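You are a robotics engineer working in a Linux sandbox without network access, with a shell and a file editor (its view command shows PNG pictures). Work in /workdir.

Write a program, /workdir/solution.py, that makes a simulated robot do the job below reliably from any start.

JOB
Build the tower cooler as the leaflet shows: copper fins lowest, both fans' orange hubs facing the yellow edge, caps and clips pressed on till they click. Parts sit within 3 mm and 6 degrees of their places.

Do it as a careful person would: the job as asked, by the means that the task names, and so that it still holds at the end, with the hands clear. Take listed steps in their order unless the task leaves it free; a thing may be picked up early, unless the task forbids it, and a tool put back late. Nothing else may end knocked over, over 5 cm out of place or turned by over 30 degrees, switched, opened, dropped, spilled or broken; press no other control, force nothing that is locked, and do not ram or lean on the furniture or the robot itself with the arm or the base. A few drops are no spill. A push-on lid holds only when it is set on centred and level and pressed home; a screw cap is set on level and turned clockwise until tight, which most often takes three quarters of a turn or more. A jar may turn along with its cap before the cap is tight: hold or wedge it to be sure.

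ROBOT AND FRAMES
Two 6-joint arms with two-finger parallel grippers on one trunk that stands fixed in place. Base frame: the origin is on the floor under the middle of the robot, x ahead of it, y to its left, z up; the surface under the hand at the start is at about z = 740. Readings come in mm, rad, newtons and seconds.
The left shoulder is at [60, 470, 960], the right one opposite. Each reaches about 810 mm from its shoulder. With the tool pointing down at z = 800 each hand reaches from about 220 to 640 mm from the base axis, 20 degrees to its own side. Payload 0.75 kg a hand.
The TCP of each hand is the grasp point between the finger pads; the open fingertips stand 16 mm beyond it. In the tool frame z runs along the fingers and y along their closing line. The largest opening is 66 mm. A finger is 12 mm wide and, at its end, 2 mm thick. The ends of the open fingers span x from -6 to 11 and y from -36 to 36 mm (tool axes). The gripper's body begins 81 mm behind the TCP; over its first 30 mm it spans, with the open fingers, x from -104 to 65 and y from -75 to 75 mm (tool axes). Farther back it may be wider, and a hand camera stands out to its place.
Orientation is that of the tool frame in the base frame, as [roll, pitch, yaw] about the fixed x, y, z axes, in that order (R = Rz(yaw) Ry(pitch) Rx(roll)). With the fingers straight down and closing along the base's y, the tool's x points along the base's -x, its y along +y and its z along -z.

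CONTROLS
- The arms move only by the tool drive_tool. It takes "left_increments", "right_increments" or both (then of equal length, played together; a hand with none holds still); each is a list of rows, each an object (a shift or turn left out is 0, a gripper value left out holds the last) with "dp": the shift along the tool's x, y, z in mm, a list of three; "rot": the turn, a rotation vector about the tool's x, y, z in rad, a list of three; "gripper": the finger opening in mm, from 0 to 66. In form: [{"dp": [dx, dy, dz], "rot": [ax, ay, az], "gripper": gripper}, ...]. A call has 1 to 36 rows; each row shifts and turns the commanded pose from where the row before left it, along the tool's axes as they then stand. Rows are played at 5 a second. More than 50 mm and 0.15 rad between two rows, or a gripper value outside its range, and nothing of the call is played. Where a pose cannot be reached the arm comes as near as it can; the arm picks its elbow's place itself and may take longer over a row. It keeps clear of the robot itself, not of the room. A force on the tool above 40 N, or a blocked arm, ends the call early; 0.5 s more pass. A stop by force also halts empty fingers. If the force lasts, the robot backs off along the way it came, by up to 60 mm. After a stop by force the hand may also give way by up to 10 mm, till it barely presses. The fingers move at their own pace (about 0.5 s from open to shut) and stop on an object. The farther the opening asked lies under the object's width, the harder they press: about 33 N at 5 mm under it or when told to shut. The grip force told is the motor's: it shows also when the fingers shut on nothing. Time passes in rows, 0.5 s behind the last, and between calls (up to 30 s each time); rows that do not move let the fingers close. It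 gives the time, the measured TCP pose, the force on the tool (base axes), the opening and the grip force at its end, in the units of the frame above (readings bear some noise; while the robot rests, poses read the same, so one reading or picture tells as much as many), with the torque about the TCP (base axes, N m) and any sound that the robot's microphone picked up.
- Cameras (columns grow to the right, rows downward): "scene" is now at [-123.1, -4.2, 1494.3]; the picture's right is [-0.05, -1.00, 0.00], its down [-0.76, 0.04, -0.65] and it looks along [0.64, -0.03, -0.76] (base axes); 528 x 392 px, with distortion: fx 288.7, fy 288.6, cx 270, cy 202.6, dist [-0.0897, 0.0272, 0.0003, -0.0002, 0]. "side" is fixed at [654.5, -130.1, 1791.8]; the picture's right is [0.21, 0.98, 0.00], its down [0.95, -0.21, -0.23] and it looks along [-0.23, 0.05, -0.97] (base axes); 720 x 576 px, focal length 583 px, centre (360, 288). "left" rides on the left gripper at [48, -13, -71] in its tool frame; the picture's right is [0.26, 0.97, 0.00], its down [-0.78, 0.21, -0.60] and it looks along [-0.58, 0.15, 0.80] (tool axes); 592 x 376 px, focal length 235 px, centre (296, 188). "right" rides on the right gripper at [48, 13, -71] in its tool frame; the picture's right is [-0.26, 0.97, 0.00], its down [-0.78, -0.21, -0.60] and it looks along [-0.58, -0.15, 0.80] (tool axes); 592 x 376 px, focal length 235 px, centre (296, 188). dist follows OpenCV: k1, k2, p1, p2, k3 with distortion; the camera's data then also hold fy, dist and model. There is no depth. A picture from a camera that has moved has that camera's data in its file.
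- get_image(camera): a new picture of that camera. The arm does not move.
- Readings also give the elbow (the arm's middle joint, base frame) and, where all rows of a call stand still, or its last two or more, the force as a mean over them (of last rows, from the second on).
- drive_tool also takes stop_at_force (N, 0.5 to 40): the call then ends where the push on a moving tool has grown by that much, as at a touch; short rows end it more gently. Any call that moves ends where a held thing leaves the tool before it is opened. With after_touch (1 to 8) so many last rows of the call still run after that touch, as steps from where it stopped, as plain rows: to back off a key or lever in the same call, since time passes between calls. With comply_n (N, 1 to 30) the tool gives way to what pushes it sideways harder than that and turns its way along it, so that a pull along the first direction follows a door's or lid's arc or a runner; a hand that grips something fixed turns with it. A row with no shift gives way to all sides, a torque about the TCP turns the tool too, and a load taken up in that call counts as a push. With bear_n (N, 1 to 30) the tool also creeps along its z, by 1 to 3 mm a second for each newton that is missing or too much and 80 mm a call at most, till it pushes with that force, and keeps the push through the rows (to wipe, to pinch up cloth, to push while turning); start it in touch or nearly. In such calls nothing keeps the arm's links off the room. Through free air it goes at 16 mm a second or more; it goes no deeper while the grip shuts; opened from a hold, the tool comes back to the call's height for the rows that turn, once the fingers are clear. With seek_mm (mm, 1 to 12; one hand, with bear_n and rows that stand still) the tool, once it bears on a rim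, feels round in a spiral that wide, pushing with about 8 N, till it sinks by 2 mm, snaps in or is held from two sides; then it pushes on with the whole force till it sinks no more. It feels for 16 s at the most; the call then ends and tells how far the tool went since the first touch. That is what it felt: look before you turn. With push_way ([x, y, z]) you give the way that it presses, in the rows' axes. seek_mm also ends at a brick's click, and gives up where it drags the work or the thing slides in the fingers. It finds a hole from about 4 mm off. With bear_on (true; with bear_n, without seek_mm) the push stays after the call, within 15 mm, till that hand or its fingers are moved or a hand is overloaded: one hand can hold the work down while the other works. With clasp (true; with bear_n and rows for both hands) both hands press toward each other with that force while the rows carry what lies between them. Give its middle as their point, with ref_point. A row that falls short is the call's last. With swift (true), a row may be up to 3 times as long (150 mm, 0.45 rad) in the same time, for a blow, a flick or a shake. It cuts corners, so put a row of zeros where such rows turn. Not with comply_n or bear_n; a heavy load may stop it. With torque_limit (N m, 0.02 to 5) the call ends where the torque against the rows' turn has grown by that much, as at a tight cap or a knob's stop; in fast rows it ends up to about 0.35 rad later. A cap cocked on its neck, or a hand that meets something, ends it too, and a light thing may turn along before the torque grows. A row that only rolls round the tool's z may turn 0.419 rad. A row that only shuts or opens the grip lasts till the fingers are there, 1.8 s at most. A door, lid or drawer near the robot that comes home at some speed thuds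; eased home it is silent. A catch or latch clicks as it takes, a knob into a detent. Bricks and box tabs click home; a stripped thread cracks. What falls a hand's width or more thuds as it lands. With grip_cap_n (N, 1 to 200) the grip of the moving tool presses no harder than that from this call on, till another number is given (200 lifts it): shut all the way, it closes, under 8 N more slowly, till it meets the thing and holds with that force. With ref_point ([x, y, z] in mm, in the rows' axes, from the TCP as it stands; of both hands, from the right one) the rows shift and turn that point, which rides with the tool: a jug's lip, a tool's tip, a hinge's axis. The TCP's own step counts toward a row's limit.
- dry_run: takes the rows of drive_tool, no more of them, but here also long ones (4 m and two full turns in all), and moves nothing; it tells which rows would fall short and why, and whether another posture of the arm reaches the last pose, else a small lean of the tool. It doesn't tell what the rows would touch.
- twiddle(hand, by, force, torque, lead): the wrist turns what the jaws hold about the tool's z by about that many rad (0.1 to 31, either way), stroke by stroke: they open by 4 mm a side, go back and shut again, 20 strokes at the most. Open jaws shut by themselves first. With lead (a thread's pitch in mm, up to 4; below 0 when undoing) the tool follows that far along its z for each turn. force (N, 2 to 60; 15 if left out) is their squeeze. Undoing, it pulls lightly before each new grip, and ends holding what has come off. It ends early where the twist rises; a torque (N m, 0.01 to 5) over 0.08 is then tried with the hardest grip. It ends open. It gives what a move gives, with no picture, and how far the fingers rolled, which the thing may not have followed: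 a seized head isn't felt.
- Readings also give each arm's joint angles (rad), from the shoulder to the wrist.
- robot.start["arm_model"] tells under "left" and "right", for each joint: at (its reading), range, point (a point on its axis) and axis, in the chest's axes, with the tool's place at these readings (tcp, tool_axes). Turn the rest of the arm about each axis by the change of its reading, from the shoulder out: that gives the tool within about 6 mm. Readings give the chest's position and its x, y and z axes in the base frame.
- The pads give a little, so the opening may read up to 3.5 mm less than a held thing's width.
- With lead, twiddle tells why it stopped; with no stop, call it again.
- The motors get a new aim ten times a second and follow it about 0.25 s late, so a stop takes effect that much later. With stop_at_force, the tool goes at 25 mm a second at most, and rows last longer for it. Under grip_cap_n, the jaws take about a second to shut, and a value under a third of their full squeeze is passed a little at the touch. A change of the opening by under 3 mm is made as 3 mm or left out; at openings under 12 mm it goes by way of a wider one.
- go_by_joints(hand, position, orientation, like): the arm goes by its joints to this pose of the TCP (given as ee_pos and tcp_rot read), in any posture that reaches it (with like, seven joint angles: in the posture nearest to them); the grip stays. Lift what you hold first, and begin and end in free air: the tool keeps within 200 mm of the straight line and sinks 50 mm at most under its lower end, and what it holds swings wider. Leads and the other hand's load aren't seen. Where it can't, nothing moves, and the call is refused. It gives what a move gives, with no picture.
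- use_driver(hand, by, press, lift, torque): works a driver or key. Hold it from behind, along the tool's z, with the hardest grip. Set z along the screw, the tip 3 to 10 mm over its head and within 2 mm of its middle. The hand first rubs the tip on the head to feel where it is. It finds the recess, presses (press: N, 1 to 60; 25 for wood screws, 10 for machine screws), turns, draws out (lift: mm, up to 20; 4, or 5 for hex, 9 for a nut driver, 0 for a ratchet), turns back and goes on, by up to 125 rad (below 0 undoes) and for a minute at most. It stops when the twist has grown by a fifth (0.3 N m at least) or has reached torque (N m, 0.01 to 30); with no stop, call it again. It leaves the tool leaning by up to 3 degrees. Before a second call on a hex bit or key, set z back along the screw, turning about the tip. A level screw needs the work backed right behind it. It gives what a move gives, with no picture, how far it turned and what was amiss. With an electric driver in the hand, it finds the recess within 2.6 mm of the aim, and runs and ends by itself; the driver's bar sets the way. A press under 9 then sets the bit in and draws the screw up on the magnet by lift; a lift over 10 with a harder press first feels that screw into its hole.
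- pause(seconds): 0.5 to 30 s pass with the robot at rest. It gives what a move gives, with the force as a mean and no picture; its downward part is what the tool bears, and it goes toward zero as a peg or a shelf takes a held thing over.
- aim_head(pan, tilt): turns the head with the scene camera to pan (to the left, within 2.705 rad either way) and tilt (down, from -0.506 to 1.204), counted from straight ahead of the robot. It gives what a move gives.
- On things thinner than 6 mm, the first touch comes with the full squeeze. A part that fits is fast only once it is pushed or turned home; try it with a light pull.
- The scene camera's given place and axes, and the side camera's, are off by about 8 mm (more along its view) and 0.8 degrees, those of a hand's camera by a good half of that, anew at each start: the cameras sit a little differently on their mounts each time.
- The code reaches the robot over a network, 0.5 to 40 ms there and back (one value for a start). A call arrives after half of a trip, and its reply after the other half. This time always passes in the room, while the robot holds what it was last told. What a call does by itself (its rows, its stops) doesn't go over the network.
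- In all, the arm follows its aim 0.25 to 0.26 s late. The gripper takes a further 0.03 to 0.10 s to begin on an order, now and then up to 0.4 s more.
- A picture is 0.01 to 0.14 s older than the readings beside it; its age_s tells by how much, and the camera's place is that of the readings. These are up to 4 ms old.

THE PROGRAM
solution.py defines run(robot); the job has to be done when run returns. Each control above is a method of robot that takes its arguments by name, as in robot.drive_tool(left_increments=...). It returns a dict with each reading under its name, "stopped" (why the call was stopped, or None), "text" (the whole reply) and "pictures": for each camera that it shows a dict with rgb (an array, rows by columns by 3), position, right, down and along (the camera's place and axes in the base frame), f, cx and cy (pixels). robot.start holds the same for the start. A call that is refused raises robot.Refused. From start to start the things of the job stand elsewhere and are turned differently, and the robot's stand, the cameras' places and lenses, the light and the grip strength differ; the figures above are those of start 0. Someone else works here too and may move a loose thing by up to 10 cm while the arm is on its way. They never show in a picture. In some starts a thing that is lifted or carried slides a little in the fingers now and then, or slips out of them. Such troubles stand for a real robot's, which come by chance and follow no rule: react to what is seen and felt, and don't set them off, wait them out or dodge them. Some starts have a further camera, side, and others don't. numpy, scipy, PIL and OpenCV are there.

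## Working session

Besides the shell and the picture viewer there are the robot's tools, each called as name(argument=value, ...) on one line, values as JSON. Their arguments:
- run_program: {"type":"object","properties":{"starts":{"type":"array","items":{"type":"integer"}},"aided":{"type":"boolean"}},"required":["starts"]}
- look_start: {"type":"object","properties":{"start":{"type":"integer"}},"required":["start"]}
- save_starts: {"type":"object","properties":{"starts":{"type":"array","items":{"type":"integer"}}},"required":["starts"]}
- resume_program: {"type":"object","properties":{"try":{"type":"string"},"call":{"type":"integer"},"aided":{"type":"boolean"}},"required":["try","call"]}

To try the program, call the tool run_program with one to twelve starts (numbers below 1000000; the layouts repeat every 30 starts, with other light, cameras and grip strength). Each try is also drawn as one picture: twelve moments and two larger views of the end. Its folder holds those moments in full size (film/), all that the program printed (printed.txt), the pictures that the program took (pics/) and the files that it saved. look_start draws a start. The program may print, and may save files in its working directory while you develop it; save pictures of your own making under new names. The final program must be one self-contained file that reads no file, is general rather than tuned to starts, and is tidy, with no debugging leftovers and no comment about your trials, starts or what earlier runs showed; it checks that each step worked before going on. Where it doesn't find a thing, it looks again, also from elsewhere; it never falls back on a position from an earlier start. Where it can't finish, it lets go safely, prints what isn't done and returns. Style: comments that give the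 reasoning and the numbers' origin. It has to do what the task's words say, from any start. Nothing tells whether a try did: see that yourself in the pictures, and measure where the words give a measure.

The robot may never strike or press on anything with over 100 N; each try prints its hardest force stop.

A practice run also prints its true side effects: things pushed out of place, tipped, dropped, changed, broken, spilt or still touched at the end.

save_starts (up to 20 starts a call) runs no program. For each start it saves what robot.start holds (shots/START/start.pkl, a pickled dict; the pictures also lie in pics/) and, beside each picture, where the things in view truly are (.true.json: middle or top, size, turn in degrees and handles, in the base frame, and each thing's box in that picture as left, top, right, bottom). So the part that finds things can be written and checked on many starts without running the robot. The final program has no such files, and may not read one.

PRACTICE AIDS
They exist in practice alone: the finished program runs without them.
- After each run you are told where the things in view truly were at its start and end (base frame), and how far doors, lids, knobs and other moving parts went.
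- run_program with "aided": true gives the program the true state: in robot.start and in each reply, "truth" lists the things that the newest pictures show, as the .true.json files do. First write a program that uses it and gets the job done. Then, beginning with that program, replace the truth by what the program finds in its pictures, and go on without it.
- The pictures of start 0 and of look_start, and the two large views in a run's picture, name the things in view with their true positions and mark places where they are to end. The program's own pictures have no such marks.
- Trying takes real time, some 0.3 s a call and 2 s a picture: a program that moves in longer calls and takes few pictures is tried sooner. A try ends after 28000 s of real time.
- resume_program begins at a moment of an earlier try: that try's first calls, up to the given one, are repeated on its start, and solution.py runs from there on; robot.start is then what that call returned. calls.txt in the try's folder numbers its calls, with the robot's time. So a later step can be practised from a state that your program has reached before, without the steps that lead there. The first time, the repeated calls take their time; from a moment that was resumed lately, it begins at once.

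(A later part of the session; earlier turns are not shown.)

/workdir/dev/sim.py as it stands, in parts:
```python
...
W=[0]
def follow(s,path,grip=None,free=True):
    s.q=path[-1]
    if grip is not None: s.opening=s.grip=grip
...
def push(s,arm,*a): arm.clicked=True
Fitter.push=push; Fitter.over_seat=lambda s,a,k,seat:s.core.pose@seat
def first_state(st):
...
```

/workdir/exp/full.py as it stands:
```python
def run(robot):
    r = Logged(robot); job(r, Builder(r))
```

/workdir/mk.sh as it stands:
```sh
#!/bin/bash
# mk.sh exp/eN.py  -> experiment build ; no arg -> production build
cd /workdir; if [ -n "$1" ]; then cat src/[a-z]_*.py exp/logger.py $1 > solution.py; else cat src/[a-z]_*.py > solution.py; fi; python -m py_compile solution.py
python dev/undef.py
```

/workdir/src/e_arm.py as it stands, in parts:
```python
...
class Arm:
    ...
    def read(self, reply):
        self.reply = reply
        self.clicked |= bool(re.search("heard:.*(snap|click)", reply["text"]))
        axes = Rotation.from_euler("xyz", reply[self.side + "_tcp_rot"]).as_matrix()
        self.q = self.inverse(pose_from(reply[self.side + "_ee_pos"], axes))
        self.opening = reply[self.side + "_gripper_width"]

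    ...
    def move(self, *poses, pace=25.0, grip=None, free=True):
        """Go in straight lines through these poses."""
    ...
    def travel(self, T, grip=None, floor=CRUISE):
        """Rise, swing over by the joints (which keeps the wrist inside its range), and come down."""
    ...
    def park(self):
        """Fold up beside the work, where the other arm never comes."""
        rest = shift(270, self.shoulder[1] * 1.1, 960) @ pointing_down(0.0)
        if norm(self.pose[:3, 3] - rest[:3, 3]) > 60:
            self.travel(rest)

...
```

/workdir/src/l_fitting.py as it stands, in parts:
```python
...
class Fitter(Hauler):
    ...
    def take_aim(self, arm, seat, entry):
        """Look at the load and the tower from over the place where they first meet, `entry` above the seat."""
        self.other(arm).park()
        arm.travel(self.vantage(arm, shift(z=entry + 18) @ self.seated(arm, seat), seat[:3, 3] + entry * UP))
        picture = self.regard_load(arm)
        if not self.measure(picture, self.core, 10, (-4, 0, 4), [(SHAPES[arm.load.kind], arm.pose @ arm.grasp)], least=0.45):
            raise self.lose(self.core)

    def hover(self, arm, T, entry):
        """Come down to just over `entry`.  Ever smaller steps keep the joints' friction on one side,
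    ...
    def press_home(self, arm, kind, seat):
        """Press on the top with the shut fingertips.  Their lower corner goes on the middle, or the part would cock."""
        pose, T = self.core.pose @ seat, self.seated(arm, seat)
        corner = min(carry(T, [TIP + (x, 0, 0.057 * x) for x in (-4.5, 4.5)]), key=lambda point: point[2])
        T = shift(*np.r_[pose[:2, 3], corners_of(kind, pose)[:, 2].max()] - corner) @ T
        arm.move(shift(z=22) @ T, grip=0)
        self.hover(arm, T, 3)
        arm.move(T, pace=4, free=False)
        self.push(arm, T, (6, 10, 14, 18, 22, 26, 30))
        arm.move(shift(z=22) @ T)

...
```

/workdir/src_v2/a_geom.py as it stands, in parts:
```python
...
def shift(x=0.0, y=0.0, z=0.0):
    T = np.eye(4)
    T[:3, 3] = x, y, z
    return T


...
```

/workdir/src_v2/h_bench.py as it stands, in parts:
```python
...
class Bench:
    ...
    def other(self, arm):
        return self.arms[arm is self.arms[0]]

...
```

```bash
cd /workdir && python - <<'EOF'
s=open('src/l_fitting.py').read()
s=s.replace('''        arm.move(shift(z=22) @ T, grip=0)
        self.hover(arm, T, 3)''','''        self.other(arm).park()
        arm.travel(shift(z=22) @ T, grip=0)
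        self.hover(arm, T, 3)''')
open('src/l_fitting.py','w').write(s)
s=open('dev/sim.py').read()
s=s.replace("def follow(s,path,grip=None,free=True):","def follow(s,path,grip=None,free=True,delay=0,press=0):")
s=s.replace("Fitter.push=push;","Fitter.push=push; Fitter.works_down=lambda *a: True;")
open('dev/sim.py','w').write(s)
EOF
./mk.sh exp/full.py; time python dev/sim.py 0 5 16 18 27 29 2>&1 | cut -c1-260 | head -30
```

```text
5 12s [327.   4.] Rcra+8_ Lcor+29w39:10 Rcor+15w39:99 Rcra+8 Lcop Lcop Lalu Lalu Lalu Lalu Rcli_ Rcov Rcap Rcap+8 Lcap+22 Rcap+35_ Rcap Rfan Rfan+8 Rcli> Rcli-10>
16 5s [313.   2.] Lcor+15w39:70 Rcor+40w39:40 Rcra Lcop Lcop Lalu Lalu Lalu Lalu Rcov Rcap Rcap Rcap Rcap+22 Rfan+22 Lfan+15_ Lfan Rcli> Rcli>
18 11s [334.  -3.] Lcor+40w39:30 Rcor+29w39:50 Rcra Lcop Lcop Lalu Lalu Lalu Lalu Rcap+22_ Rcov+29s24_ Rcov Rcap Rcap Rcap+15 Lcap+40_ Lcap Rfan+35_ Rfan Rfan+29_ Rfan+8 Rcli> Rcli>
27 5s [330.  -8.] Rcra_ Rcov_ Rcli_ Rcor+45w6:210 Lcor+40w40:139 Rcra Lcop Lcop Lalu Lalu Lalu Lalu Rcov Rcap Rcap Rcap+22 Rfan_ Rcap-40_ Rcap Rfan-10 Rfan+22 Rcli> Rcli>
29 11s [341.   1.] Lcor+40w39:40 Rcor+15w39:50 Lcor+29w39:40 Rcra Lcop Lcop Lalu Lalu Lalu Lalu Rcap+29_ Rcap+22_ Rcov+40_ Rcov Rcap Rcap Rcap Rcap Rfan Rfan Rcli> Rcli>
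real	0m43.922s
user	0m43.919s
sys	0m0.132s
```

run_program(starts=[0,1,2,3,4,6,7,8], aided=true)

```text
start 0: the program ran to its end; ended at 972 s after 658 calls; force stops 0; side effects: none; picture: runs/025_start0/film.png
truly, at the start (base frame, mm): cooler core middle [403.0, -77.0, 796.0], turned -84.0 degrees; fan cradle middle [518.0, -254.0, 751.0], turned -66.0 degrees; copper fin pack middle [432.0, 110.0, 759.0], turned -79.0 degrees; copper fin pack middle [485.0, 231.0, 759.0], turned -79.0 degrees; aluminium fin pack middle [338.0, 202.0, 759.0], turned -79.0 degrees; aluminium fin pack middle [506.0, 125.0, 759.0], turned -79.0 degrees; aluminium fin pack middle [359.0, 96.0, 759.0], turned -79.0 degrees; aluminium fin pack middle [411.0, 216.0, 759.0], turned -79.0 degrees; top cover middle [566.0, -87.0, 744.0], turned 158.0 degrees; cooler fan middle [311.0, -354.0, 780.0], turned -81.0 degrees; cooler fan middle [697.0, -383.0, 780.0], turned -149.0 degrees; pipe cap middle [460.0, -477.0, 754.0], turned -30.0 degrees; pipe cap middle [699.0, -233.0, 746.0], turned 47.0 degrees; pipe cap middle [387.0, -494.0, 746.0], turned -125.0 degrees; pipe cap middle [360.0, -434.0, 746.0], turned -169.0 degrees; fan clip middle [461.0, -392.0, 754.0], turned 172.0 degrees
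truly, at the end (base frame, mm): cooler core middle [330.0, -39.0, 796.0], turned -82.0 degrees; fan cradle middle [330.0, -40.0, 779.0], turned -82.0 degrees; copper fin pack middle [330.0, -39.0, 788.0], turned -82.0 degrees; copper fin pack middle [330.0, -39.0, 797.0], turned -82.0 degrees; aluminium fin pack middle [330.0, -39.0, 822.0], turned -82.0 degrees; aluminium fin pack middle [330.0, -39.0, 814.0], turned -82.0 degrees; aluminium fin pack middle [330.0, -39.0, 805.0], turned -82.0 degrees; aluminium fin pack middle [330.0, -39.0, 830.0], turned -82.0 degrees; top cover middle [330.0, -39.0, 839.0], turned -82.0 degrees; cooler fan middle [295.0, -45.0, 817.0], turned -83.0 degrees; cooler fan middle [365.0, -35.0, 817.0], turned -82.0 degrees; pipe cap middle [316.0, -24.0, 850.0], turned 25.0 degrees; pipe cap middle [345.0, -54.0, 850.0], turned -169.0 degrees; pipe cap middle [321.0, -57.0, 850.0], turned -71.0 degrees; pipe cap middle [340.0, -20.0, 850.0], turned -130.0 degrees; fan clip middle [335.0, -73.0, 856.0], turned 97.0 degrees
260 Once more, as the fingers met something beside the clip.
658 built 16 cpu 55

start 1: the program ran to its end; ended at 1138 s after 747 calls; force stops 0; side effects: none; picture: runs/025_start1/film.png
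truly, at the start (base frame, mm): cooler core middle [597.0, -41.0, 796.0], turned 175.0 degrees; fan cradle middle [335.0, -31.0, 751.0], turned 8.0 degrees; copper fin pack middle [442.0, 138.0, 759.0], turned -76.0 degrees; copper fin pack middle [489.0, 261.0, 759.0], turned -76.0 degrees; aluminium fin pack middle [343.0, 225.0, 759.0], turned -76.0 degrees; aluminium fin pack middle [515.0, 156.0, 759.0], turned -76.0 degrees; aluminium fin pack middle [369.0, 120.0, 759.0], turned -76.0 degrees; aluminium fin pack middle [416.0, 243.0, 759.0], turned -76.0 degrees; top cover middle [463.0, 16.0, 744.0], turned 15.0 degrees; cooler fan middle [469.0, -147.0, 780.0], turned -164.0 degrees; cooler fan middle [338.0, -442.0, 780.0], turned -17.0 degrees; pipe cap middle [590.0, -176.0, 746.0], turned -111.0 degrees; pipe cap middle [558.0, -265.0, 746.0], turned 145.0 degrees; pipe cap middle [497.0, -221.0, 746.0], turned -50.0 degrees; pipe cap middle [660.0, -212.0, 746.0], turned 79.0 degrees; fan clip middle [313.0, -286.0, 754.0], turned 38.0 degrees
truly, at the end (base frame, mm): cooler core middle [484.0, -135.0, 796.0], turned 162.0 degrees; fan cradle middle [484.0, -135.0, 779.0], turned -18.0 degrees; copper fin pack middle [484.0, -135.0, 788.0], turned 162.0 degrees; copper fin pack middle [484.0, -135.0, 797.0], turned 162.0 degrees; aluminium fin pack middle [484.0, -134.0, 830.0], turned 162.0 degrees; aluminium fin pack middle [485.0, -135.0, 814.0], turned 162.0 degrees; aluminium fin pack middle [484.0, -135.0, 805.0], turned 162.0 degrees; aluminium fin pack middle [485.0, -134.0, 822.0], turned 162.0 degrees; top cover middle [484.0, -134.0, 839.0], turned -18.0 degrees; cooler fan middle [495.0, -101.0, 817.0], turned 162.0 degrees; cooler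 fan middle [473.0, -168.0, 817.0], turned 162.0 degrees; pipe cap middle [504.0, -128.0, 850.0], turned -119.0 degrees; pipe cap middle [472.0, -118.0, 850.0], turned 151.0 degrees; pipe cap middle [497.0, -151.0, 850.0], turned -70.0 degrees; pipe cap middle [465.0, -141.0, 850.0], turned 102.0 degrees; fan clip middle [517.0, -145.0, 856.0], turned 162.0 degrees
45 Once more, as the cover is not where it was.
316 Once more, as the left arm stopped in row 19 (left hand): the held thing left the tool.
544 Once more, as the right arm stopped in row 7 (right hand): the held thing left the tool.
747 built 16 cpu 56

start 2: the program ran to its end; ended at 716 s after 429 calls; force stops 0; side effects: none; picture: runs/025_start2/film.png
truly, at the start (base frame, mm): cooler core middle [501.0, 58.0, 796.0], turned 112.0 degrees; fan cradle middle [476.0, -90.0, 751.0], turned -92.0 degrees; copper fin pack middle [491.0, 247.0, 759.0], turned -83.0 degrees; copper fin pack middle [552.0, 363.0, 759.0], turned -83.0 degrees; aluminium fin pack middle [403.0, 345.0, 759.0], turned -83.0 degrees; aluminium fin pack middle [565.0, 256.0, 759.0], turned -83.0 degrees; aluminium fin pack middle [416.0, 238.0, 759.0], turned -83.0 degrees; aluminium fin pack middle [478.0, 354.0, 759.0], turned -83.0 degrees; top cover middle [671.0, -101.0, 744.0], turned 107.0 degrees; cooler fan middle [551.0, -282.0, 780.0], turned 92.0 degrees; cooler fan middle [327.0, -76.0, 780.0], turned 156.0 degrees; pipe cap middle [279.0, 77.0, 746.0], turned -111.0 degrees; pipe cap middle [335.0, -256.0, 746.0], turned 106.0 degrees; pipe cap middle [345.0, -206.0, 746.0], turned 73.0 degrees; pipe cap middle [614.0, -88.0, 746.0], turned 170.0 degrees; fan clip middle [681.0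, -242.0, 746.0], turned -162.0 degrees
truly, at the end (base frame, mm): cooler core middle [362.0, -12.0, 796.0], turned -177.0 degrees; fan cradle middle [423.0, -369.0, 774.0], turned 169.0 degrees; copper fin pack middle [491.0, 247.0, 759.0], turned -83.0 degrees; copper fin pack middle [552.0, 363.0, 759.0], turned -83.0 degrees; aluminium fin pack middle [403.0, 345.0, 759.0], turned -83.0 degrees; aluminium fin pack middle [565.0, 256.0, 759.0], turned -83.0 degrees; aluminium fin pack middle [416.0, 238.0, 759.0], turned -83.0 degrees; aluminium fin pack middle [478.0, 354.0, 759.0], turned -83.0 degrees; top cover middle [671.0, -101.0, 744.0], turned 107.0 degrees; cooler fan middle [551.0, -282.0, 780.0], turned 92.0 degrees; cooler fan middle [299.0, -182.0, 780.0], turned -120.0 degrees; pipe cap middle [279.0, 77.0, 746.0], turned -111.0 degrees; pipe cap middle [335.0, -256.0, 746.0], turned 106.0 degrees; pipe cap middle [345.0, -206.0, 746.0], turned 73.0 degrees; pipe cap middle [614.0, -88.0, 746.0], turned 170.0 degrees; fan clip middle [681.0, -242.0, 746.0], turned -162.0 degrees
103 Once more, as the cradle is not where it was.
158 the left arm stopped in row 6 (left hand): the held thing left the tool
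220 the right arm stopped in row 8 (right hand): the held thing left the tool
235 the right arm stopped in row 6 (right hand): the held thing left the tool
269 the right arm stopped in row 8 (right hand): the held thing left the tool
286 Once more, as the core is not where it was.
314 Once more, as the core is not where it was.
316 Once more, as the right arm stopped in row 14 (right hand): the held thing left the tool.
422 FAIL a cradle cannot be found
429 built 0 cpu 72

start 3: the program ran to its end; ended at 1140 s after 774 calls; force stops 0; side effects: none; picture: runs/025_start3/film.png
truly, at the start (base frame, mm): cooler core middle [586.0, 35.0, 796.0], turned 95.0 degrees; fan cradle middle [440.0, -36.0, 751.0], turned 67.0 degrees; copper fin pack middle [464.0, 210.0, 759.0], turned -81.0 degrees; copper fin pack middle [522.0, 328.0, 759.0], turned -81.0 degrees; aluminium fin pack middle [374.0, 305.0, 759.0], turned -81.0 degrees; aluminium fin pack middle [538.0, 221.0, 759.0], turned -81.0 degrees; aluminium fin pack middle [390.0, 198.0, 759.0], turned -81.0 degrees; aluminium fin pack middle [448.0, 316.0, 759.0], turned -81.0 degrees; top cover middle [577.0, -125.0, 744.0], turned -114.0 degrees; cooler fan middle [347.0, -157.0, 780.0], turned -87.0 degrees; cooler fan middle [570.0, -364.0, 780.0], turned -15.0 degrees; pipe cap middle [514.0, -148.0, 746.0], turned -174.0 degrees; pipe cap middle [640.0, -230.0, 746.0], turned 138.0 degrees; pipe cap middle [564.0, -120.0, 754.0], turned 49.0 degrees; pipe cap middle [643.0, -275.0, 746.0], turned 112.0 degrees; fan clip middle [559.0, -263.0, 746.0], turned -12.0 degrees
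truly, at the end (base frame, mm): cooler core middle [351.0, -1.0, 796.0], turned 58.0 degrees; fan cradle middle [350.0, -1.0, 779.0], turned 58.0 degrees; copper fin pack middle [350.0, -1.0, 788.0], turned -122.0 degrees; copper fin pack middle [351.0, -1.0, 797.0], turned -122.0 degrees; aluminium fin pack middle [350.0, -1.0, 814.0], turned -122.0 degrees; aluminium fin pack middle [350.0, -1.0, 822.0], turned -122.0 degrees; aluminium fin pack middle [350.0, -1.0, 805.0], turned -122.0 degrees; aluminium fin pack middle [350.0, -1.0, 830.0], turned -122.0 degrees; top cover middle [350.0, -1.0, 839.0], turned -122.0 degrees; cooler fan middle [320.0, 18.0, 817.0], turned 58.0 degrees; cooler fan middle [379.0, -20.0, 817.0], turned 58.0 degrees; pipe cap middle [370.0, 7.0, 850.0], turned -145.0 degrees; pipe cap middle [350.0, 20.0, 850.0], turned 164.0 degrees; pipe cap middle [352.0, -21.0, 850.0], turned 74.0 degrees; pipe cap middle [331.0, -9.0, 850.0], turned 154.0 degrees; fan clip middle [369.0, 28.0, 856.0], turned -122.0 degrees
112 Once more, as the core is not where it was.
578 Once more, as the fan does not go into its pocket.
774 built 16 cpu 57

start 4: the program ran to its end; ended at 980 s after 648 calls; force stops 0; side effects: none; picture: runs/025_start4/film.png
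truly, at the start (base frame, mm): cooler core middle [495.0, 22.0, 796.0], turned -87.0 degrees; fan cradle middle [338.0, -137.0, 751.0], turned -112.0 degrees; copper fin pack middle [390.0, 202.0, 759.0], turned -119.0 degrees; copper fin pack middle [507.0, 261.0, 759.0], turned -119.0 degrees; aluminium fin pack middle [376.0, 333.0, 759.0], turned -119.0 degrees; aluminium fin pack middle [456.0, 166.0, 759.0], turned -119.0 degrees; aluminium fin pack middle [324.0, 238.0, 759.0], turned -119.0 degrees; aluminium fin pack middle [442.0, 297.0, 759.0], turned -119.0 degrees; top cover middle [504.0, -113.0, 744.0], turned -67.0 degrees; cooler fan middle [649.0, -337.0, 780.0], turned -100.0 degrees; cooler fan middle [593.0, -251.0, 780.0], turned -174.0 degrees; pipe cap middle [652.0, -176.0, 746.0], turned 163.0 degrees; pipe cap middle [524.0, -331.0, 746.0], turned 13.0 degrees; pipe cap middle [589.0, -162.0, 746.0], turned -89.0 degrees; pipe cap middle [379.0, -7.0, 746.0], turned -31.0 degrees; fan clip middle [467.0, -199.0, 746.0], turned -93.0 degrees
truly, at the end (base frame, mm): cooler core middle [328.0, 7.0, 796.0], turned -89.0 degrees; fan cradle middle [327.0, 7.0, 779.0], turned -89.0 degrees; copper fin pack middle [327.0, 7.0, 788.0], turned -89.0 degrees; copper fin pack middle [327.0, 7.0, 797.0], turned 91.0 degrees; aluminium fin pack middle [328.0, 7.0, 822.0], turned 91.0 degrees; aluminium fin pack middle [328.0, 7.0, 814.0], turned -89.0 degrees; aluminium fin pack middle [327.0, 7.0, 805.0], turned -89.0 degrees; aluminium fin pack middle [328.0, 7.0, 830.0], turned 91.0 degrees; top cover middle [328.0, 7.0, 839.0], turned -89.0 degrees; cooler fan middle [362.0, 7.0, 817.0], turned -89.0 degrees; cooler fan middle [292.0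, 6.0, 817.0], turned -89.0 degrees; pipe cap middle [340.0, -10.0, 850.0], turned -148.0 degrees; pipe cap middle [315.0, 24.0, 850.0], turned 36.0 degrees; pipe cap middle [339.0, 24.0, 850.0], turned -54.0 degrees; pipe cap middle [316.0, -10.0, 850.0], turned -59.0 degrees; fan clip middle [327.0, 41.0, 856.0], turned -89.0 degrees
123 the right arm stopped in row 8 (right hand): the held thing left the tool
155 the left arm stopped in row 4 (left hand): the held thing left the tool
648 built 16 cpu 56

start 6: the program ran to its end; ended at 677 s after 458 calls; force stops 0; side effects: none; picture: runs/025_start6/film.png
truly, at the start (base frame, mm): cooler core middle [439.0, 14.0, 796.0], turned 80.0 degrees; fan cradle middle [419.0, -142.0, 751.0], turned -96.0 degrees; copper fin pack middle [545.0, 190.0, 759.0], turned -73.0 degrees; copper fin pack middle [585.0, 315.0, 759.0], turned -73.0 degrees; aluminium fin pack middle [441.0, 271.0, 759.0], turned -73.0 degrees; aluminium fin pack middle [616.0, 212.0, 759.0], turned -73.0 degrees; aluminium fin pack middle [473.0, 168.0, 759.0], turned -73.0 degrees; aluminium fin pack middle [513.0, 293.0, 759.0], turned -73.0 degrees; top cover middle [594.0, 48.0, 744.0], turned -30.0 degrees; cooler fan middle [554.0, -203.0, 780.0], turned -101.0 degrees; cooler fan middle [650.0, -189.0, 780.0], turned 124.0 degrees; pipe cap middle [302.0, -39.0, 746.0], turned -46.0 degrees; pipe cap middle [634.0, -103.0, 746.0], turned 31.0 degrees; pipe cap middle [341.0, 51.0, 746.0], turned -31.0 degrees; pipe cap middle [697.0, -268.0, 746.0], turned 132.0 degrees; fan clip middle [349.0, -356.0, 746.0], turned 70.0 degrees
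truly, at the end (base frame, mm): cooler core middle [330.0, 7.0, 796.0], turned 77.0 degrees; fan cradle middle [330.0, 7.0, 779.0], turned -103.0 degrees; copper fin pack middle [330.0, 7.0, 788.0], turned -103.0 degrees; copper fin pack middle [330.0, 7.0, 797.0], turned -103.0 degrees; aluminium fin pack middle [330.0, 7.0, 814.0], turned -103.0 degrees; aluminium fin pack middle [330.0, 6.0, 830.0], turned -103.0 degrees; aluminium fin pack middle [330.0, 7.0, 805.0], turned -103.0 degrees; aluminium fin pack middle [330.0, 7.0, 822.0], turned -104.0 degrees; top cover middle [329.0, 8.0, 839.0], turned -103.0 degrees; cooler fan middle [554.0, -203.0, 780.0], turned -101.0 degrees; cooler fan middle [650.0, -189.0, 780.0], turned 124.0 degrees; pipe cap middle [345.0, 21.0, 850.0], turned -43.0 degrees; pipe cap middle [634.0, -103.0, 746.0], turned 31.0 degrees; pipe cap middle [337.0, -12.0, 850.0], turned -2.0 degrees; pipe cap middle [697.0, -268.0, 746.0], turned 132.0 degrees; fan clip middle [349.0, -356.0, 746.0], turned 70.0 degrees
69 Once more, as the right arm stopped in row 16 (right hand): the held thing left the tool.
135 the right arm stopped in row 5 (right hand): the held thing left the tool
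286 Once more, as the left arm stopped in row 11 (left hand): the held thing left the tool.
450 Once more, as no way to bring the cap within reach.
451 Once more, as no way to bring the cap within reach.
451 Once more, as no way to bring the cap within reach.
451 Once more, as no way to bring the cap within reach.
451 Once more, as no way to bring the cap within reach.
451 Once more, as no way to bring the cap within reach.
451 Once more, as no way to bring the cap within reach.
451 Once more, as no way to bring the cap within reach.
451 Once more, as no way to bring the cap within reach.
451 Once more, as no way to bring the cap within reach.
451 Once more, as no way to bring the cap within reach.
451 Once more, as no way to bring the cap within reach.
451 FAIL the cap could not be put on
458 built 10 cpu 129

start 7: the program ran to its end; ended at 1120 s after 746 calls; force stops 0; side effects: none; picture: runs/025_start7/film.png
truly, at the start (base frame, mm): cooler core middle [494.0, -109.0, 796.0], turned -91.0 degrees; fan cradle middle [314.0, 47.0, 751.0], turned 180.0 degrees; copper fin pack middle [527.0, 93.0, 759.0], turned -76.0 degrees; copper fin pack middle [574.0, 216.0, 759.0], turned -76.0 degrees; aluminium fin pack middle [428.0, 180.0, 759.0], turned -76.0 degrees; aluminium fin pack middle [600.0, 111.0, 759.0], turned -76.0 degrees; aluminium fin pack middle [455.0, 75.0, 759.0], turned -76.0 degrees; aluminium fin pack middle [501.0, 198.0, 759.0], turned -76.0 degrees; top cover middle [657.0, -224.0, 744.0], turned 43.0 degrees; cooler fan middle [731.0, -374.0, 780.0], turned 166.0 degrees; cooler fan middle [645.0, -412.0, 780.0], turned -85.0 degrees; pipe cap middle [373.0, -137.0, 746.0], turned 79.0 degrees; pipe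 cap middle [490.0, -202.0, 746.0], turned -6.0 degrees; pipe cap middle [581.0, -322.0, 746.0], turned -14.0 degrees; pipe cap middle [422.0, -297.0, 754.0], turned -78.0 degrees; fan clip middle [648.0, -95.0, 746.0], turned -152.0 degrees
truly, at the end (base frame, mm): cooler core middle [332.0, 8.0, 796.0], turned -74.0 degrees; fan cradle middle [332.0, 8.0, 779.0], turned -73.0 degrees; copper fin pack middle [332.0, 8.0, 797.0], turned -73.0 degrees; copper fin pack middle [332.0, 8.0, 788.0], turned -73.0 degrees; aluminium fin pack middle [332.0, 8.0, 814.0], turned -73.0 degrees; aluminium fin pack middle [332.0, 8.0, 830.0], turned -73.0 degrees; aluminium fin pack middle [332.0, 8.0, 805.0], turned -73.0 degrees; aluminium fin pack middle [332.0, 8.0, 822.0], turned -73.0 degrees; top cover middle [332.0, 8.0, 839.0], turned 107.0 degrees; cooler fan middle [366.0, 19.0, 817.0], turned -73.0 degrees; cooler fan middle [298.0, -2.0, 817.0], turned -73.0 degrees; pipe cap middle [326.0, -12.0, 850.0], turned 46.0 degrees; pipe cap middle [339.0, 28.0, 850.0], turned 24.0 degrees; pipe cap middle [316.0, 21.0, 850.0], turned 32.0 degrees; pipe cap middle [349.0, -5.0, 850.0], turned -48.0 degrees; fan clip middle [648.0, -95.0, 746.0], turned -152.0 degrees
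103 the left arm stopped in row 8 (left hand): the held thing left the tool
167 the left arm stopped in row 4 (left hand): the held thing left the tool
182 the left arm stopped in row 8 (left hand): the held thing left the tool
197 the right arm stopped in row 8 (right hand): the held thing left the tool
708 Once more, as the clip does not go onto its rod.
739 Once more, as no way to bring the clip within reach.
740 Once more, as no way to bring the clip within reach.
740 Once more, as no way to bring the clip within reach.
740 Once more, as no way to bring the clip within reach.
740 Once more, as no way to bring the clip within reach.
740 Once more, as no way to bring the clip within reach.
740 Once more, as no way to bring the clip within reach.
740 Once more, as no way to bring the clip within reach.
740 Once more, as no way to bring the clip within reach.
740 Once more, as no way to bring the clip within reach.
740 Once more, as no way to bring the clip within reach.
740 Once more, as no way to bring the clip within reach.
740 FAIL the clip could not be put on
746 built 15 cpu 70

start 8: the program ran to its end; ended at 1336 s after 879 calls; force stops 0; side effects: none; picture: runs/025_start8/film.png
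truly, at the start (base frame, mm): cooler core middle [499.0, -94.0, 796.0], turned -165.0 degrees; fan cradle middle [407.0, -229.0, 751.0], turned -94.0 degrees; copper fin pack middle [448.0, 112.0, 759.0], turned -68.0 degrees; copper fin pack middle [478.0, 240.0, 759.0], turned -68.0 degrees; aluminium fin pack middle [339.0, 184.0, 759.0], turned -68.0 degrees; aluminium fin pack middle [518.0, 140.0, 759.0], turned -68.0 degrees; aluminium fin pack middle [379.0, 84.0, 759.0], turned -68.0 degrees; aluminium fin pack middle [408.0, 212.0, 759.0], turned -68.0 degrees; top cover middle [261.0, -344.0, 744.0], turned -7.0 degrees; cooler fan middle [522.0, -231.0, 780.0], turned 152.0 degrees; cooler fan middle [531.0, -347.0, 780.0], turned -67.0 degrees; pipe cap middle [453.0, -480.0, 746.0], turned -171.0 degrees; pipe cap middle [645.0, -362.0, 746.0], turned 119.0 degrees; pipe cap middle [360.0, -74.0, 746.0], turned -41.0 degrees; pipe cap middle [570.0, -415.0, 746.0], turned 88.0 degrees; fan clip middle [381.0, -302.0, 750.0], turned 90.0 degrees
truly, at the end (base frame, mm): cooler core middle [300.0, -26.0, 796.0], turned 167.0 degrees; fan cradle middle [299.0, -26.0, 779.0], turned 167.0 degrees; copper fin pack middle [299.0, -26.0, 788.0], turned -13.0 degrees; copper fin pack middle [299.0, -26.0, 797.0], turned -13.0 degrees; aluminium fin pack middle [299.0, -26.0, 814.0], turned -13.0 degrees; aluminium fin pack middle [300.0, -25.0, 830.0], turned -13.0 degrees; aluminium fin pack middle [299.0, -26.0, 805.0], turned -13.0 degrees; aluminium fin pack middle [300.0, -26.0, 822.0], turned -13.0 degrees; top cover middle [300.0, -25.0, 839.0], turned -13.0 degrees; cooler fan middle [307.0, 9.0, 817.0], turned 167.0 degrees; cooler fan middle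 [291.0, -59.0, 817.0], turned 167.0 degrees; pipe cap middle [319.0, -18.0, 850.0], turned -107.0 degrees; pipe cap middle [280.0, -33.0, 850.0], turned 168.0 degrees; pipe cap middle [286.0, -10.0, 850.0], turned -10.0 degrees; pipe cap middle [314.0, -41.0, 850.0], turned 167.0 degrees; fan clip middle [333.0, -33.0, 856.0], turned 167.0 degrees
74 the left arm stopped in row 8 (left hand): the held thing left the tool
89 the left arm stopped in row 8 (left hand): the held thing left the tool
122 the right arm stopped in row 3 (right hand): the held thing left the tool
137 the right arm stopped in row 7 (right hand): the held thing left the tool
152 the right arm stopped in row 8 (right hand): the held thing left the tool
184 the left arm stopped in row 8 (left hand): the held thing left the tool
205 Once more, as the core is not where it was.
631 Once more, as the fan does not go into its pocket.
811 Once more, as the clip does not go onto its rod.
879 built 16 cpu 76
```

```bash
cd /workdir && cat src/k_site.py | cut -c1-240 && grep -v "survey " runs/025_start2/debug.txt | cut -c1-170 | head -130
```

```text
# ======================================================================================
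# The building site.  The core weighs more than a hand can lift and often stands beyond an
# upright hand's reach, so it is slid.  That takes about 22 N, which these soft arms can give
# only straight toward or away from their shoulders: the way is a zigzag of such legs.
# ======================================================================================
CORE_WEIGHT, FRICTION = 30.0, 0.85      # N, and on the mat; both from pulls with and without a lift
RELAY = 25          # the cost of setting a part down on the way, in degrees of pitch
LEG = 12            # and that of one leg of sliding


def site_cost(arms, place, yaw):
    """What building at this place costs in pitched grips and in passing parts between the hands."""
    def pitches(arm):
        way = place[:2] - arm.shoulder[:2]
        along, across = np.abs(turn(z=-yaw)[:2, :2] @ unit(way)) + 1e-3
        excess = norm(way) - (REACH - 28)
        needed = np.maximum([excess / along, (excess + 35 * across) / along, excess + 21, (excess + 34 * along) / across], 0) / 3.4
        return np.where(needed > max(GENTLE) - 4, 150, needed * (1, 1, 2, 2))      # plates, fans, caps, clips

    left, right = map(pitches, arms)
    # The packs lie on the left and the rest on the right, but a clip changes hands to be turned upright.
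    return (6 * min(left[0], right[0] + RELAY) + np.minimum(right, left + RELAY)[:3] @ (2, 2, 4)
            + 2 * min(left[3], right[3] + RELAY) + max(320 - place[0], 0))


def easiest_lift(way, T):
    """Whatever part of a pull runs along the pads hangs on their friction, and so does a lift; but
    a lift lessens the pull.  Returns the best lift and the friction that is needed then."""
    drag = FRICTION ** 2 * (1 - (way @ T[:3, 1]) ** 2)
    return max(8.0, CORE_WEIGHT * drag / (1 + drag)), CORE_WEIGHT * np.sqrt(drag / (1 + drag))


class Hauler(Handler):
    def route(self):
        """The best legs (arm, place) for the core."""
        core, movable = self.core, [p for p in self.loose if p.kind not in ("copper", "aluminium")]
        outline = carry(turn(z=heading(core.pose)), ground_points("core", np.eye(4)))
        room = self.room(but=movable + [core])
        marks = sum(footprint(p.kind, p.pose, 24 if p.kind == "fan" else 16) * (1 << k) for k, p in enumerate(movable)) + np.zeros(GRID, int)
        least = min(9, room[cells(core.pose[:3, 3] + outline)].min())

        @functools.lru_cache(None)
        def node(x, y):
            under = cells(np.array([x, y, 0]) + outline)
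            return room[under].min() >= least, np.bitwise_or.reduce(marks[under]), site_cost(self.arms, np.array([x, y]), heading(core.pose))

        def key(place):
            return tuple((np.rint(place[:2] / 6) * 6).tolist())

        start = core.pose[:3, 3]
        front, cheapest, best = [(0, start, 0, [])], {}, (node(*key(start))[2] - 10, [])
        for _ in range(7):
            following = []
            for spent, place, touched, legs in front:
                for arm in self.arms:
                    way = (place - arm.shoulder) * (1, 1, 0)
                    if norm(way) > 725 or (legs and legs[-1][0] is arm):
                        continue
                    for distances in (np.arange(-10, -260, -10), np.arange(10, min(90, 690 - norm(way)), 10)):
                        swept = touched
                        for distance in distances:
                            there = place + unit(way) * distance
                            free, mark, cost = node(*key(there))
                            swept |= int(mark)
                            if not free:
                                break
                            total = spent + LEG + abs(distance) / 20 + RELAY * (swept.bit_count() - touched.bit_count())
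                            if total < cheapest.get((key(there), arm), np.inf) and total < best[0]:
                                cheapest[key(there), arm] = total
                                following.append((total, there, swept, legs + [(arm, there)]))
                                best = min(best, (total + cost, legs + [(arm, there)]), key=lambda item: item[0])
            front = [item for item in following if item[0] == cheapest[key(item[1]), item[3][-1][0]]]
        print("route %.0f -> %.0f" % (node(*key(start))[2], best[0]), [(a.side[0], p[:2].round()) for a, p in best[1]])
        return best[1]

    def swept(self, legs):
        """The grid cells that the core passes on these legs."""
        swept, places = NOWHERE, [self.core.pose[:3, 3]] + [place for _, place in legs]
        for a, b in zip(places, places[1:]):
            for place in np.linspace(a, b, int(norm(b - a) / 10) + 2):
                swept = swept | footprint("core", shift(*place - places[0]) @ self.core.pose, 12)
        return swept

    def haul(self, arm, grip, place):
        """Slide the core to a place on the line through the arm's shoulder."""
        core = self.core
        self.reach_for(arm, core, grip, above=ROD_TOP - 15)
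        self.mat |= footprint("core", core.pose, 12)
        T, lead = arm.pose, arm.aim - arm.q
        way = unit((core.pose[:3, 3] - arm.shoulder) * (1, 1, 0))
        distance = (place - core.pose[:3, 3]) @ way
        lift = easiest_lift(way, T)[0]
        force = 0.85 * FRICTION * (CORE_WEIGHT - lift) * np.sign(distance) * way + lift * UP
        try:
            arm.drive([arm.q + lead + arm.strain(arm.q, lift * UP)] * 2)
            asked = 0.0
            for _ in range(int(abs(distance) / 50) + 3):
                gone = (arm.pose - T)[:3, 3] @ way
                if abs(distance - gone) < 3 or abs(asked - gone) > 35 or arm.opening < 0.6 * grip.hold.width:
                    break
                marks = np.linspace(asked, asked + np.clip(distance - gone, -50, 50), 9)[1:]
                arm.drive([q + lead + arm.strain(q, force) for q in (arm.joints_for(shift(*way * mark) @ T) for mark in marks)])
                asked = marks[-1]
        except Trouble as trouble:
            print(trouble)      # it got some of the way, and the next look tells how far
        arm.drive([arm.q + lead] * 2)       # slacken first, or the hand would spring off
        slid = (arm.pose - T)[:3, 3] * (1, 1, 0)
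        print("   hauled", round(distance), slid.round(), "lift %.0f" % lift, "width", arm.opening)
        arm.set_grip(grip.opening)
        arm.move(arm.drawn_in(shift(z=ROD_TOP) @ arm.pose), pace=15)
        # If it slipped in the fingers, it has come only part of the way.
        core.pose, picture = shift(*slid) @ core.pose, self.look(arm)
        if not self.measure(picture, core, 15, (-12, -6, 0, 6, 12), least=0.65):
            core.pose = shift(*-slid / 2) @ core.pose
            if not self.measure(picture, core, 15 + norm(slid) / 2, range(-30, 31, 6), least=0.6):
                raise self.lose(core)

    def site_core(self):
        """Clear the way and slide the core, leg by leg, until no further leg would pay."""
        legs = []
        for _ in range(40):
            legs = legs or self.route()
            if not legs:
                break
            (arm, place), swept = legs[0], self.swept(legs)
            blockers = [p for p in self.loose if p.kind not in ("copper", "aluminium") and (footprint(p.kind, p.pose) & swept).any()]
            slide = place - self.core.pose[:3, 3]
            options = []
            for cost, grip, near in self.picks(arm, self.core, limit=40):
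                T = self.core.pose @ grip.tool
                passed = [self.in_the_way(shift(*slide * share) @ T, grip.opening, self.core, 6) for share in (0.3, 0.6, 1)]
                # A pull that misses the middle of the core turns it.
                askew = abs(np.cross(unit(slide), self.core.pose[:3, :3] @ grip.hold.frame[:3, 3])[2])
                if can_work(arm, shift(*slide) @ T, 25) and None not in passed:
                    near = set(near).union(*passed) - set(blockers)
                    options.append((cost + askew + 0.06 * easiest_lift(unit(slide), T)[1] ** 2 + 80 * len(near), grip, list(near)))
            if not options:
                print("no grip on the core")
                break
            _, grip, near = min(options, key=lambda option: option[0])
            if blockers + near:
                self.set_aside((blockers + near)[0], swept)
            else:
                self.haul(arm, grip, place)
                legs = legs[1:] if norm((self.core.pose[:3, 3] - place)[:2]) < 12 else []
        self.sited = True
  98   STEP 0 cradle
  98 route 727 -> 162 [('r', array([385., -78.])), ('l', array([350., -17.]))]
 101    measure cradle 0.86 288 [ 0.19 -0.02 -0.29 -0.09 -0.15  0.02] [0.72 0.75]
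 103    measure cradle 0.2 234 [3.76 5.54 0.76 0.01 0.01 0.32] [0.47 0.61]
 103 Once more, as the cradle is not where it was.
 112    examine cradle [536.67 -80.88 740.01] 0 2 0.75
 112 route 727 -> 148 [('l', array([449., 109.])), ('r', array([360., -24.])), ('l', array([354., -16.]))]
 114    measure fan 0.94 186 [ 0.32 -0.34  0.46  0.02 -0.12  0.07] [1.   0.78]
 116    measure fan 0.99 117 [-0.28  0.05  0.02 -0.01  0.15 -0.02] [1.   0.62]
 120    pick fan right pitch 0 skew 0 miss [-0.1  -0.97  1.15] width 24.2 25 27.8
 122    load fan 0.95 85 [-0.28 -0.36  0.64 -0.32 -0.1  -0.05]
 124    load fan 0.99 88 [ 0.   -0.04  0.02 -0.01 -0.04  0.07]
 126    put miss [-0.49  0.45  0.99]
 129    measure fan 0.99 117 [ 0.63 -0.3   0.72 -0.01 -0.05 -0.01] [1.   0.64]
 131    measure clip 0.94 287 [-0.23 -0.46  0.15 -0.    1.28 -0.31] [1.   0.78]
 133    measure clip 0.78 286 [-0.14  0.07  0.06  0.13  0.07  0.21] [1.   0.78]
 137    pick clip right pitch 0 skew 0 miss [ 0.85  1.27 -1.27] width 8.9 9.3 28.0
 139    load clip 0.75 129 [-1.87 -0.23  0.24  0.2   0.51 -0.08]
 141    load clip 0.82 126 [ 0.27 -0.13 -0.29 -0.71 -0.95 -0.04]
 143    put miss [-0.61  0.52 -0.11]
 146    measure clip 0.79 286 [-0.28  0.69 -0.4   0.36  0.71  0.47] [1.   0.78]
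 149    measure core 0.79 740 [ 0.19  0.06  0.51  0.08 -0.16  0.11] [1.   1.   0.83]
 151    measure core 0.81 673 [-0.09 -0.09 -0.16  0.    0.04 -0.04] [0.83 1.   0.67]
 155    pick core left pitch 15 skew 0 miss [ 0.68 -0.14  1.09] width 39.9 39 28.3
 158 the left arm stopped in row 6 (left hand): the held thing left the tool
 159    hauled -70 [-59.  51.  -0.] lift 11 width 0.0
 162    measure core 0.32 729 [-14.71  -9.05   3.    -0.85   0.31   5.75] [0.33 0.   0.33]
 162    measure core 0.77 722 [-10.83  -4.29   0.11   0.03   0.03   7.44] [0.83 1.   1.  ]
 162 route 581 -> 97 [('l', array([449., 106.])), ('r', array([360., -27.])), ('l', array([354., -18.]))]
 164    measure core 0.79 744 [-0.01  0.02 -0.23  0.01 -0.06  0.  ] [0.83 1.   1.  ]
 166    measure core 0.8 668 [-0.3  -0.02 -0.1  -0.03  0.04  0.  ] [0.83 1.   0.67]
 170    pick core left pitch 15 skew 0 miss [ 0.4  -0.85  0.89] width 39.9 39 28.0
 174    hauled -40 [-26.  27.   0.] lift 12 width 39.9
 177    measure core 0.82 703 [-9.2  -1.66  0.25  0.04 -0.03  2.39] [1.   1.   0.83]
 177 route 234 -> 96 [('r', array([447.,  82.])), ('l', array([426., 103.])), ('r', array([351., -15.]))]
 180    measure core 0.86 563 [-0.27  0.61  0.47 -0.19  0.09 -0.15] [0.83 0.86 0.67]
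 182    measure core 0.88 353 [-0.04 -0.25 -0.29 -0.04 -0.04  0.1 ] [0.5  0.79 0.42]
 186    pick core right pitch 40 skew 0 miss [ 0.14 -0.01  0.12] width 39.7 40 28.1
 190    hauled -20 [-13. -14.   0.] lift 11 width 39.5
 193    measure core 0.91 313 [ 1.55 -2.56  0.3   0.06 -0.01  6.7 ] [0.5  0.64 0.42]
 196    measure core 0.78 745 [ 0.02 -0.31 -0.51  0.12 -0.18  0.06] [1. 1. 1.]
 198    measure core 0.8 670 [-0.   -0.22 -0.1   0.02  0.05 -0.04] [1.   1.   0.67]
 202    pick core left pitch 15 skew 0 miss [-1.47 -0.29  0.13] width 39.9 39 27.7
 206    hauled -26 [-19.  19.   0.] lift 12 width 39.9
 209    measure core 0.81 683 [-2.82 -0.11  0.    0.02  0.02  0.56] [0.83 1.   0.67]
 212    measure core 0.85 576 [ 0.09  0.44  0.45 -0.14  0.07 -0.06] [0.83 0.86 0.67]
 214    measure core 0.88 381 [-0.25 -0.05 -0.01 -0.04  0.01  0.  ] [0.5  0.79 0.42]
 218    pick core right pitch 40 skew 0 miss [ 0.63 -0.76  1.17] width 39.7 40 27.6
 220 the right arm stopped in row 8 (right hand): the held thing left the tool
 221    hauled -142 [-28. -42.  -0.] lift 12 width 0.0
 224    measure core 0.47 300 [ 9.29  3.38 -0.83  0.1   0.32 11.16] [0.5  0.21 0.42]
 224    measure core 0.87 445 [ 6.9   2.93  0.11  0.04 -0.06 13.9 ] [0.58 0.64 0.42]
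 224 route 200 -> 74 [('r', array([346., -16.]))]
 226    measure core 0.86 538 [ 0.66  0.09 -0.31  0.02 -0.09 -0.07] [0.83 1.   0.5 ]
 228    measure core 0.87 345 [-1.17 -0.15  0.3  -0.06  0.24 -0.04] [0.5  0.57 0.42]
 232    pick core right pitch 45 skew 0 miss [-0.06  0.98 -0.7 ] width 5.7 6 28.4
 235 the right arm stopped in row 6 (right hand): the held thing left the tool
 236    hauled -120 [-47. -70.  -0.] lift 12 width 0.0
 239    measure core 0.35 361 [ 9.91 -8.32 -0.1  -0.05  0.06 11.35] [0.58 0.21 0.58]
 239    measure core 0.85 428 [11.61  8.7   0.06  0.06 -0.4  32.69] [0.75 0.5  0.75]
 239 route 200 -> 43 [('l', array([384.,  34.])), ('r', array([346., -25.])), ('l', array([336.,  -7.]))]
 242    measure core 0.8 549 [-1.58 -1.08 -0.1   0.08  0.14  0.1 ] [0.83 0.86 0.75]
 244    measure core 0.84 376 [ 0.28 -0.1  -0.13  0.01 -0.06  0.08] [0.67 0.71 0.58]
 249    pick core left pitch 40 skew 0 miss [-0.37  0.32  0.4 ] width 39.8 39 28.0
 254    hauled 20 [ 11. -21.   0.] lift 8 width 39.8
 257    measure core 0.85 360 [ 0.51 -0.04  0.09  0.   -0.04 -0.03] [0.67 0.71 0.58]
 260    measure core 0.84 599 [-0.    0.21 -0.46 -0.17  0.06 -0.04] [0.83 0.86 0.75]
 262    measure core 0.85 450 [ 0.87 -0.49  0.45  0.02 -0.1  -0.12] [0.67 0.71 0.58]
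 266    pick core right pitch 29 skew 0 miss [ 0.28 -0.    0.28] width 39.9 39 28.0
 269 the right arm stopped in row 8 (right hand): the held thing left the tool
 270    hauled -67 [-51. -54.   0.] lift 8 width 0.0
 273    measure core 0.48 514 [-14.84 -13.79  -0.32   0.62   0.39   7.39] [0.83 0.71 0.75]
 273    measure core 0.83 556 [-4.58 13.65 -0.07  0.06 -0.01  7.51] [0.92 0.79 0.75]
 273 route 25 -> 15 []
 275    measure cradle 0.86 284 [ 0.33 -0.05 -0.45 -0.18  0.11 -0.07] [0.72 0.78]
 277    measure cradle 0.76 220 [ 0.05 -0.13 -0.07  0.09 -0.01  0.03] [0.59 0.61]
 282    pick cradle right pitch 22 skew 0 miss [-1.09 -1.41  0.43] width 43.0 44.1 28.1
 284    load cradle 0.7 203 [ 0.42 -0.09  0.84  0.01 -0.05 -0.23]
 284    vantage inf [0. 0. 0.]
 286    load cradle 0.68 204 [-0.16  0.05 -0.01  0.05  0.14 -0.06]
 286    measure core 0.0 0 [ 9.4   8.43 -0.34  0.19  0.46 -3.98] [0.33 0.36 0.25]
 286 Once more, as the core is not where it was.
 294    examine core [361.2   -9.71 740.56] 0 3 0.82
 297    load cradle 0.7 204 [-0.12 -0.02  0.03  0.08  0.02  0.07]
 299    put miss [ 2.33 -1.53  0.1 ]
 302    measure cradle 0.75 210 [-0.06 -0.14 -0.32  0.09  0.2  -0.36] [0.59 0.61]
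 302 route 25 -> 15 []
 304    measure cradle 0.84 292 [ 0.27 -0.09 -0.16 -0.13 -0.17  0.04] [0.59 0.72]
 306    measure cradle 0.77 222 [-0.34 -0.17  0.03  0.17 -0.09  0.07] [0.59 0.58]
 310    pick cradle right pitch 8 skew 0 miss [ 0.21 -0.35 -0.58] width 43.0 44.1 28.0
 312    load cradle 0.71 206 [ 0.41 -0.14  0.39 -0.22  0.46 -0.09]
 312    vantage inf [0. 0. 0.]
 314    load cradle 0.72 206 [ 0.02  0.   -0.01 -0.09  0.14 -0.12]
 314    measure core 0.0 0 [-6.13 -2.68 -0.52  0.09  0.43  0.  ] [0.08 0.29 0.33]
 314 Once more, as the core is not where it was.
 316    heard: thud
 316 Once more, as the right arm stopped in row 14 (right hand): the held thing left the tool.
 323    examine core [362.01  -9.72 739.8 ] 0 3 0.89
 333    examine cradle [ 423.23 -366.69  761.56] 10 2 0.46
 337    examine cradle [ 423.23 -366.69  761.56] 10 2 0.46
 343    examine cradle [ 427.17 -373.74  761.76] 26 1 0.19
 422 FAIL a cradle cannot be found
 429 built 0 cpu 72
```

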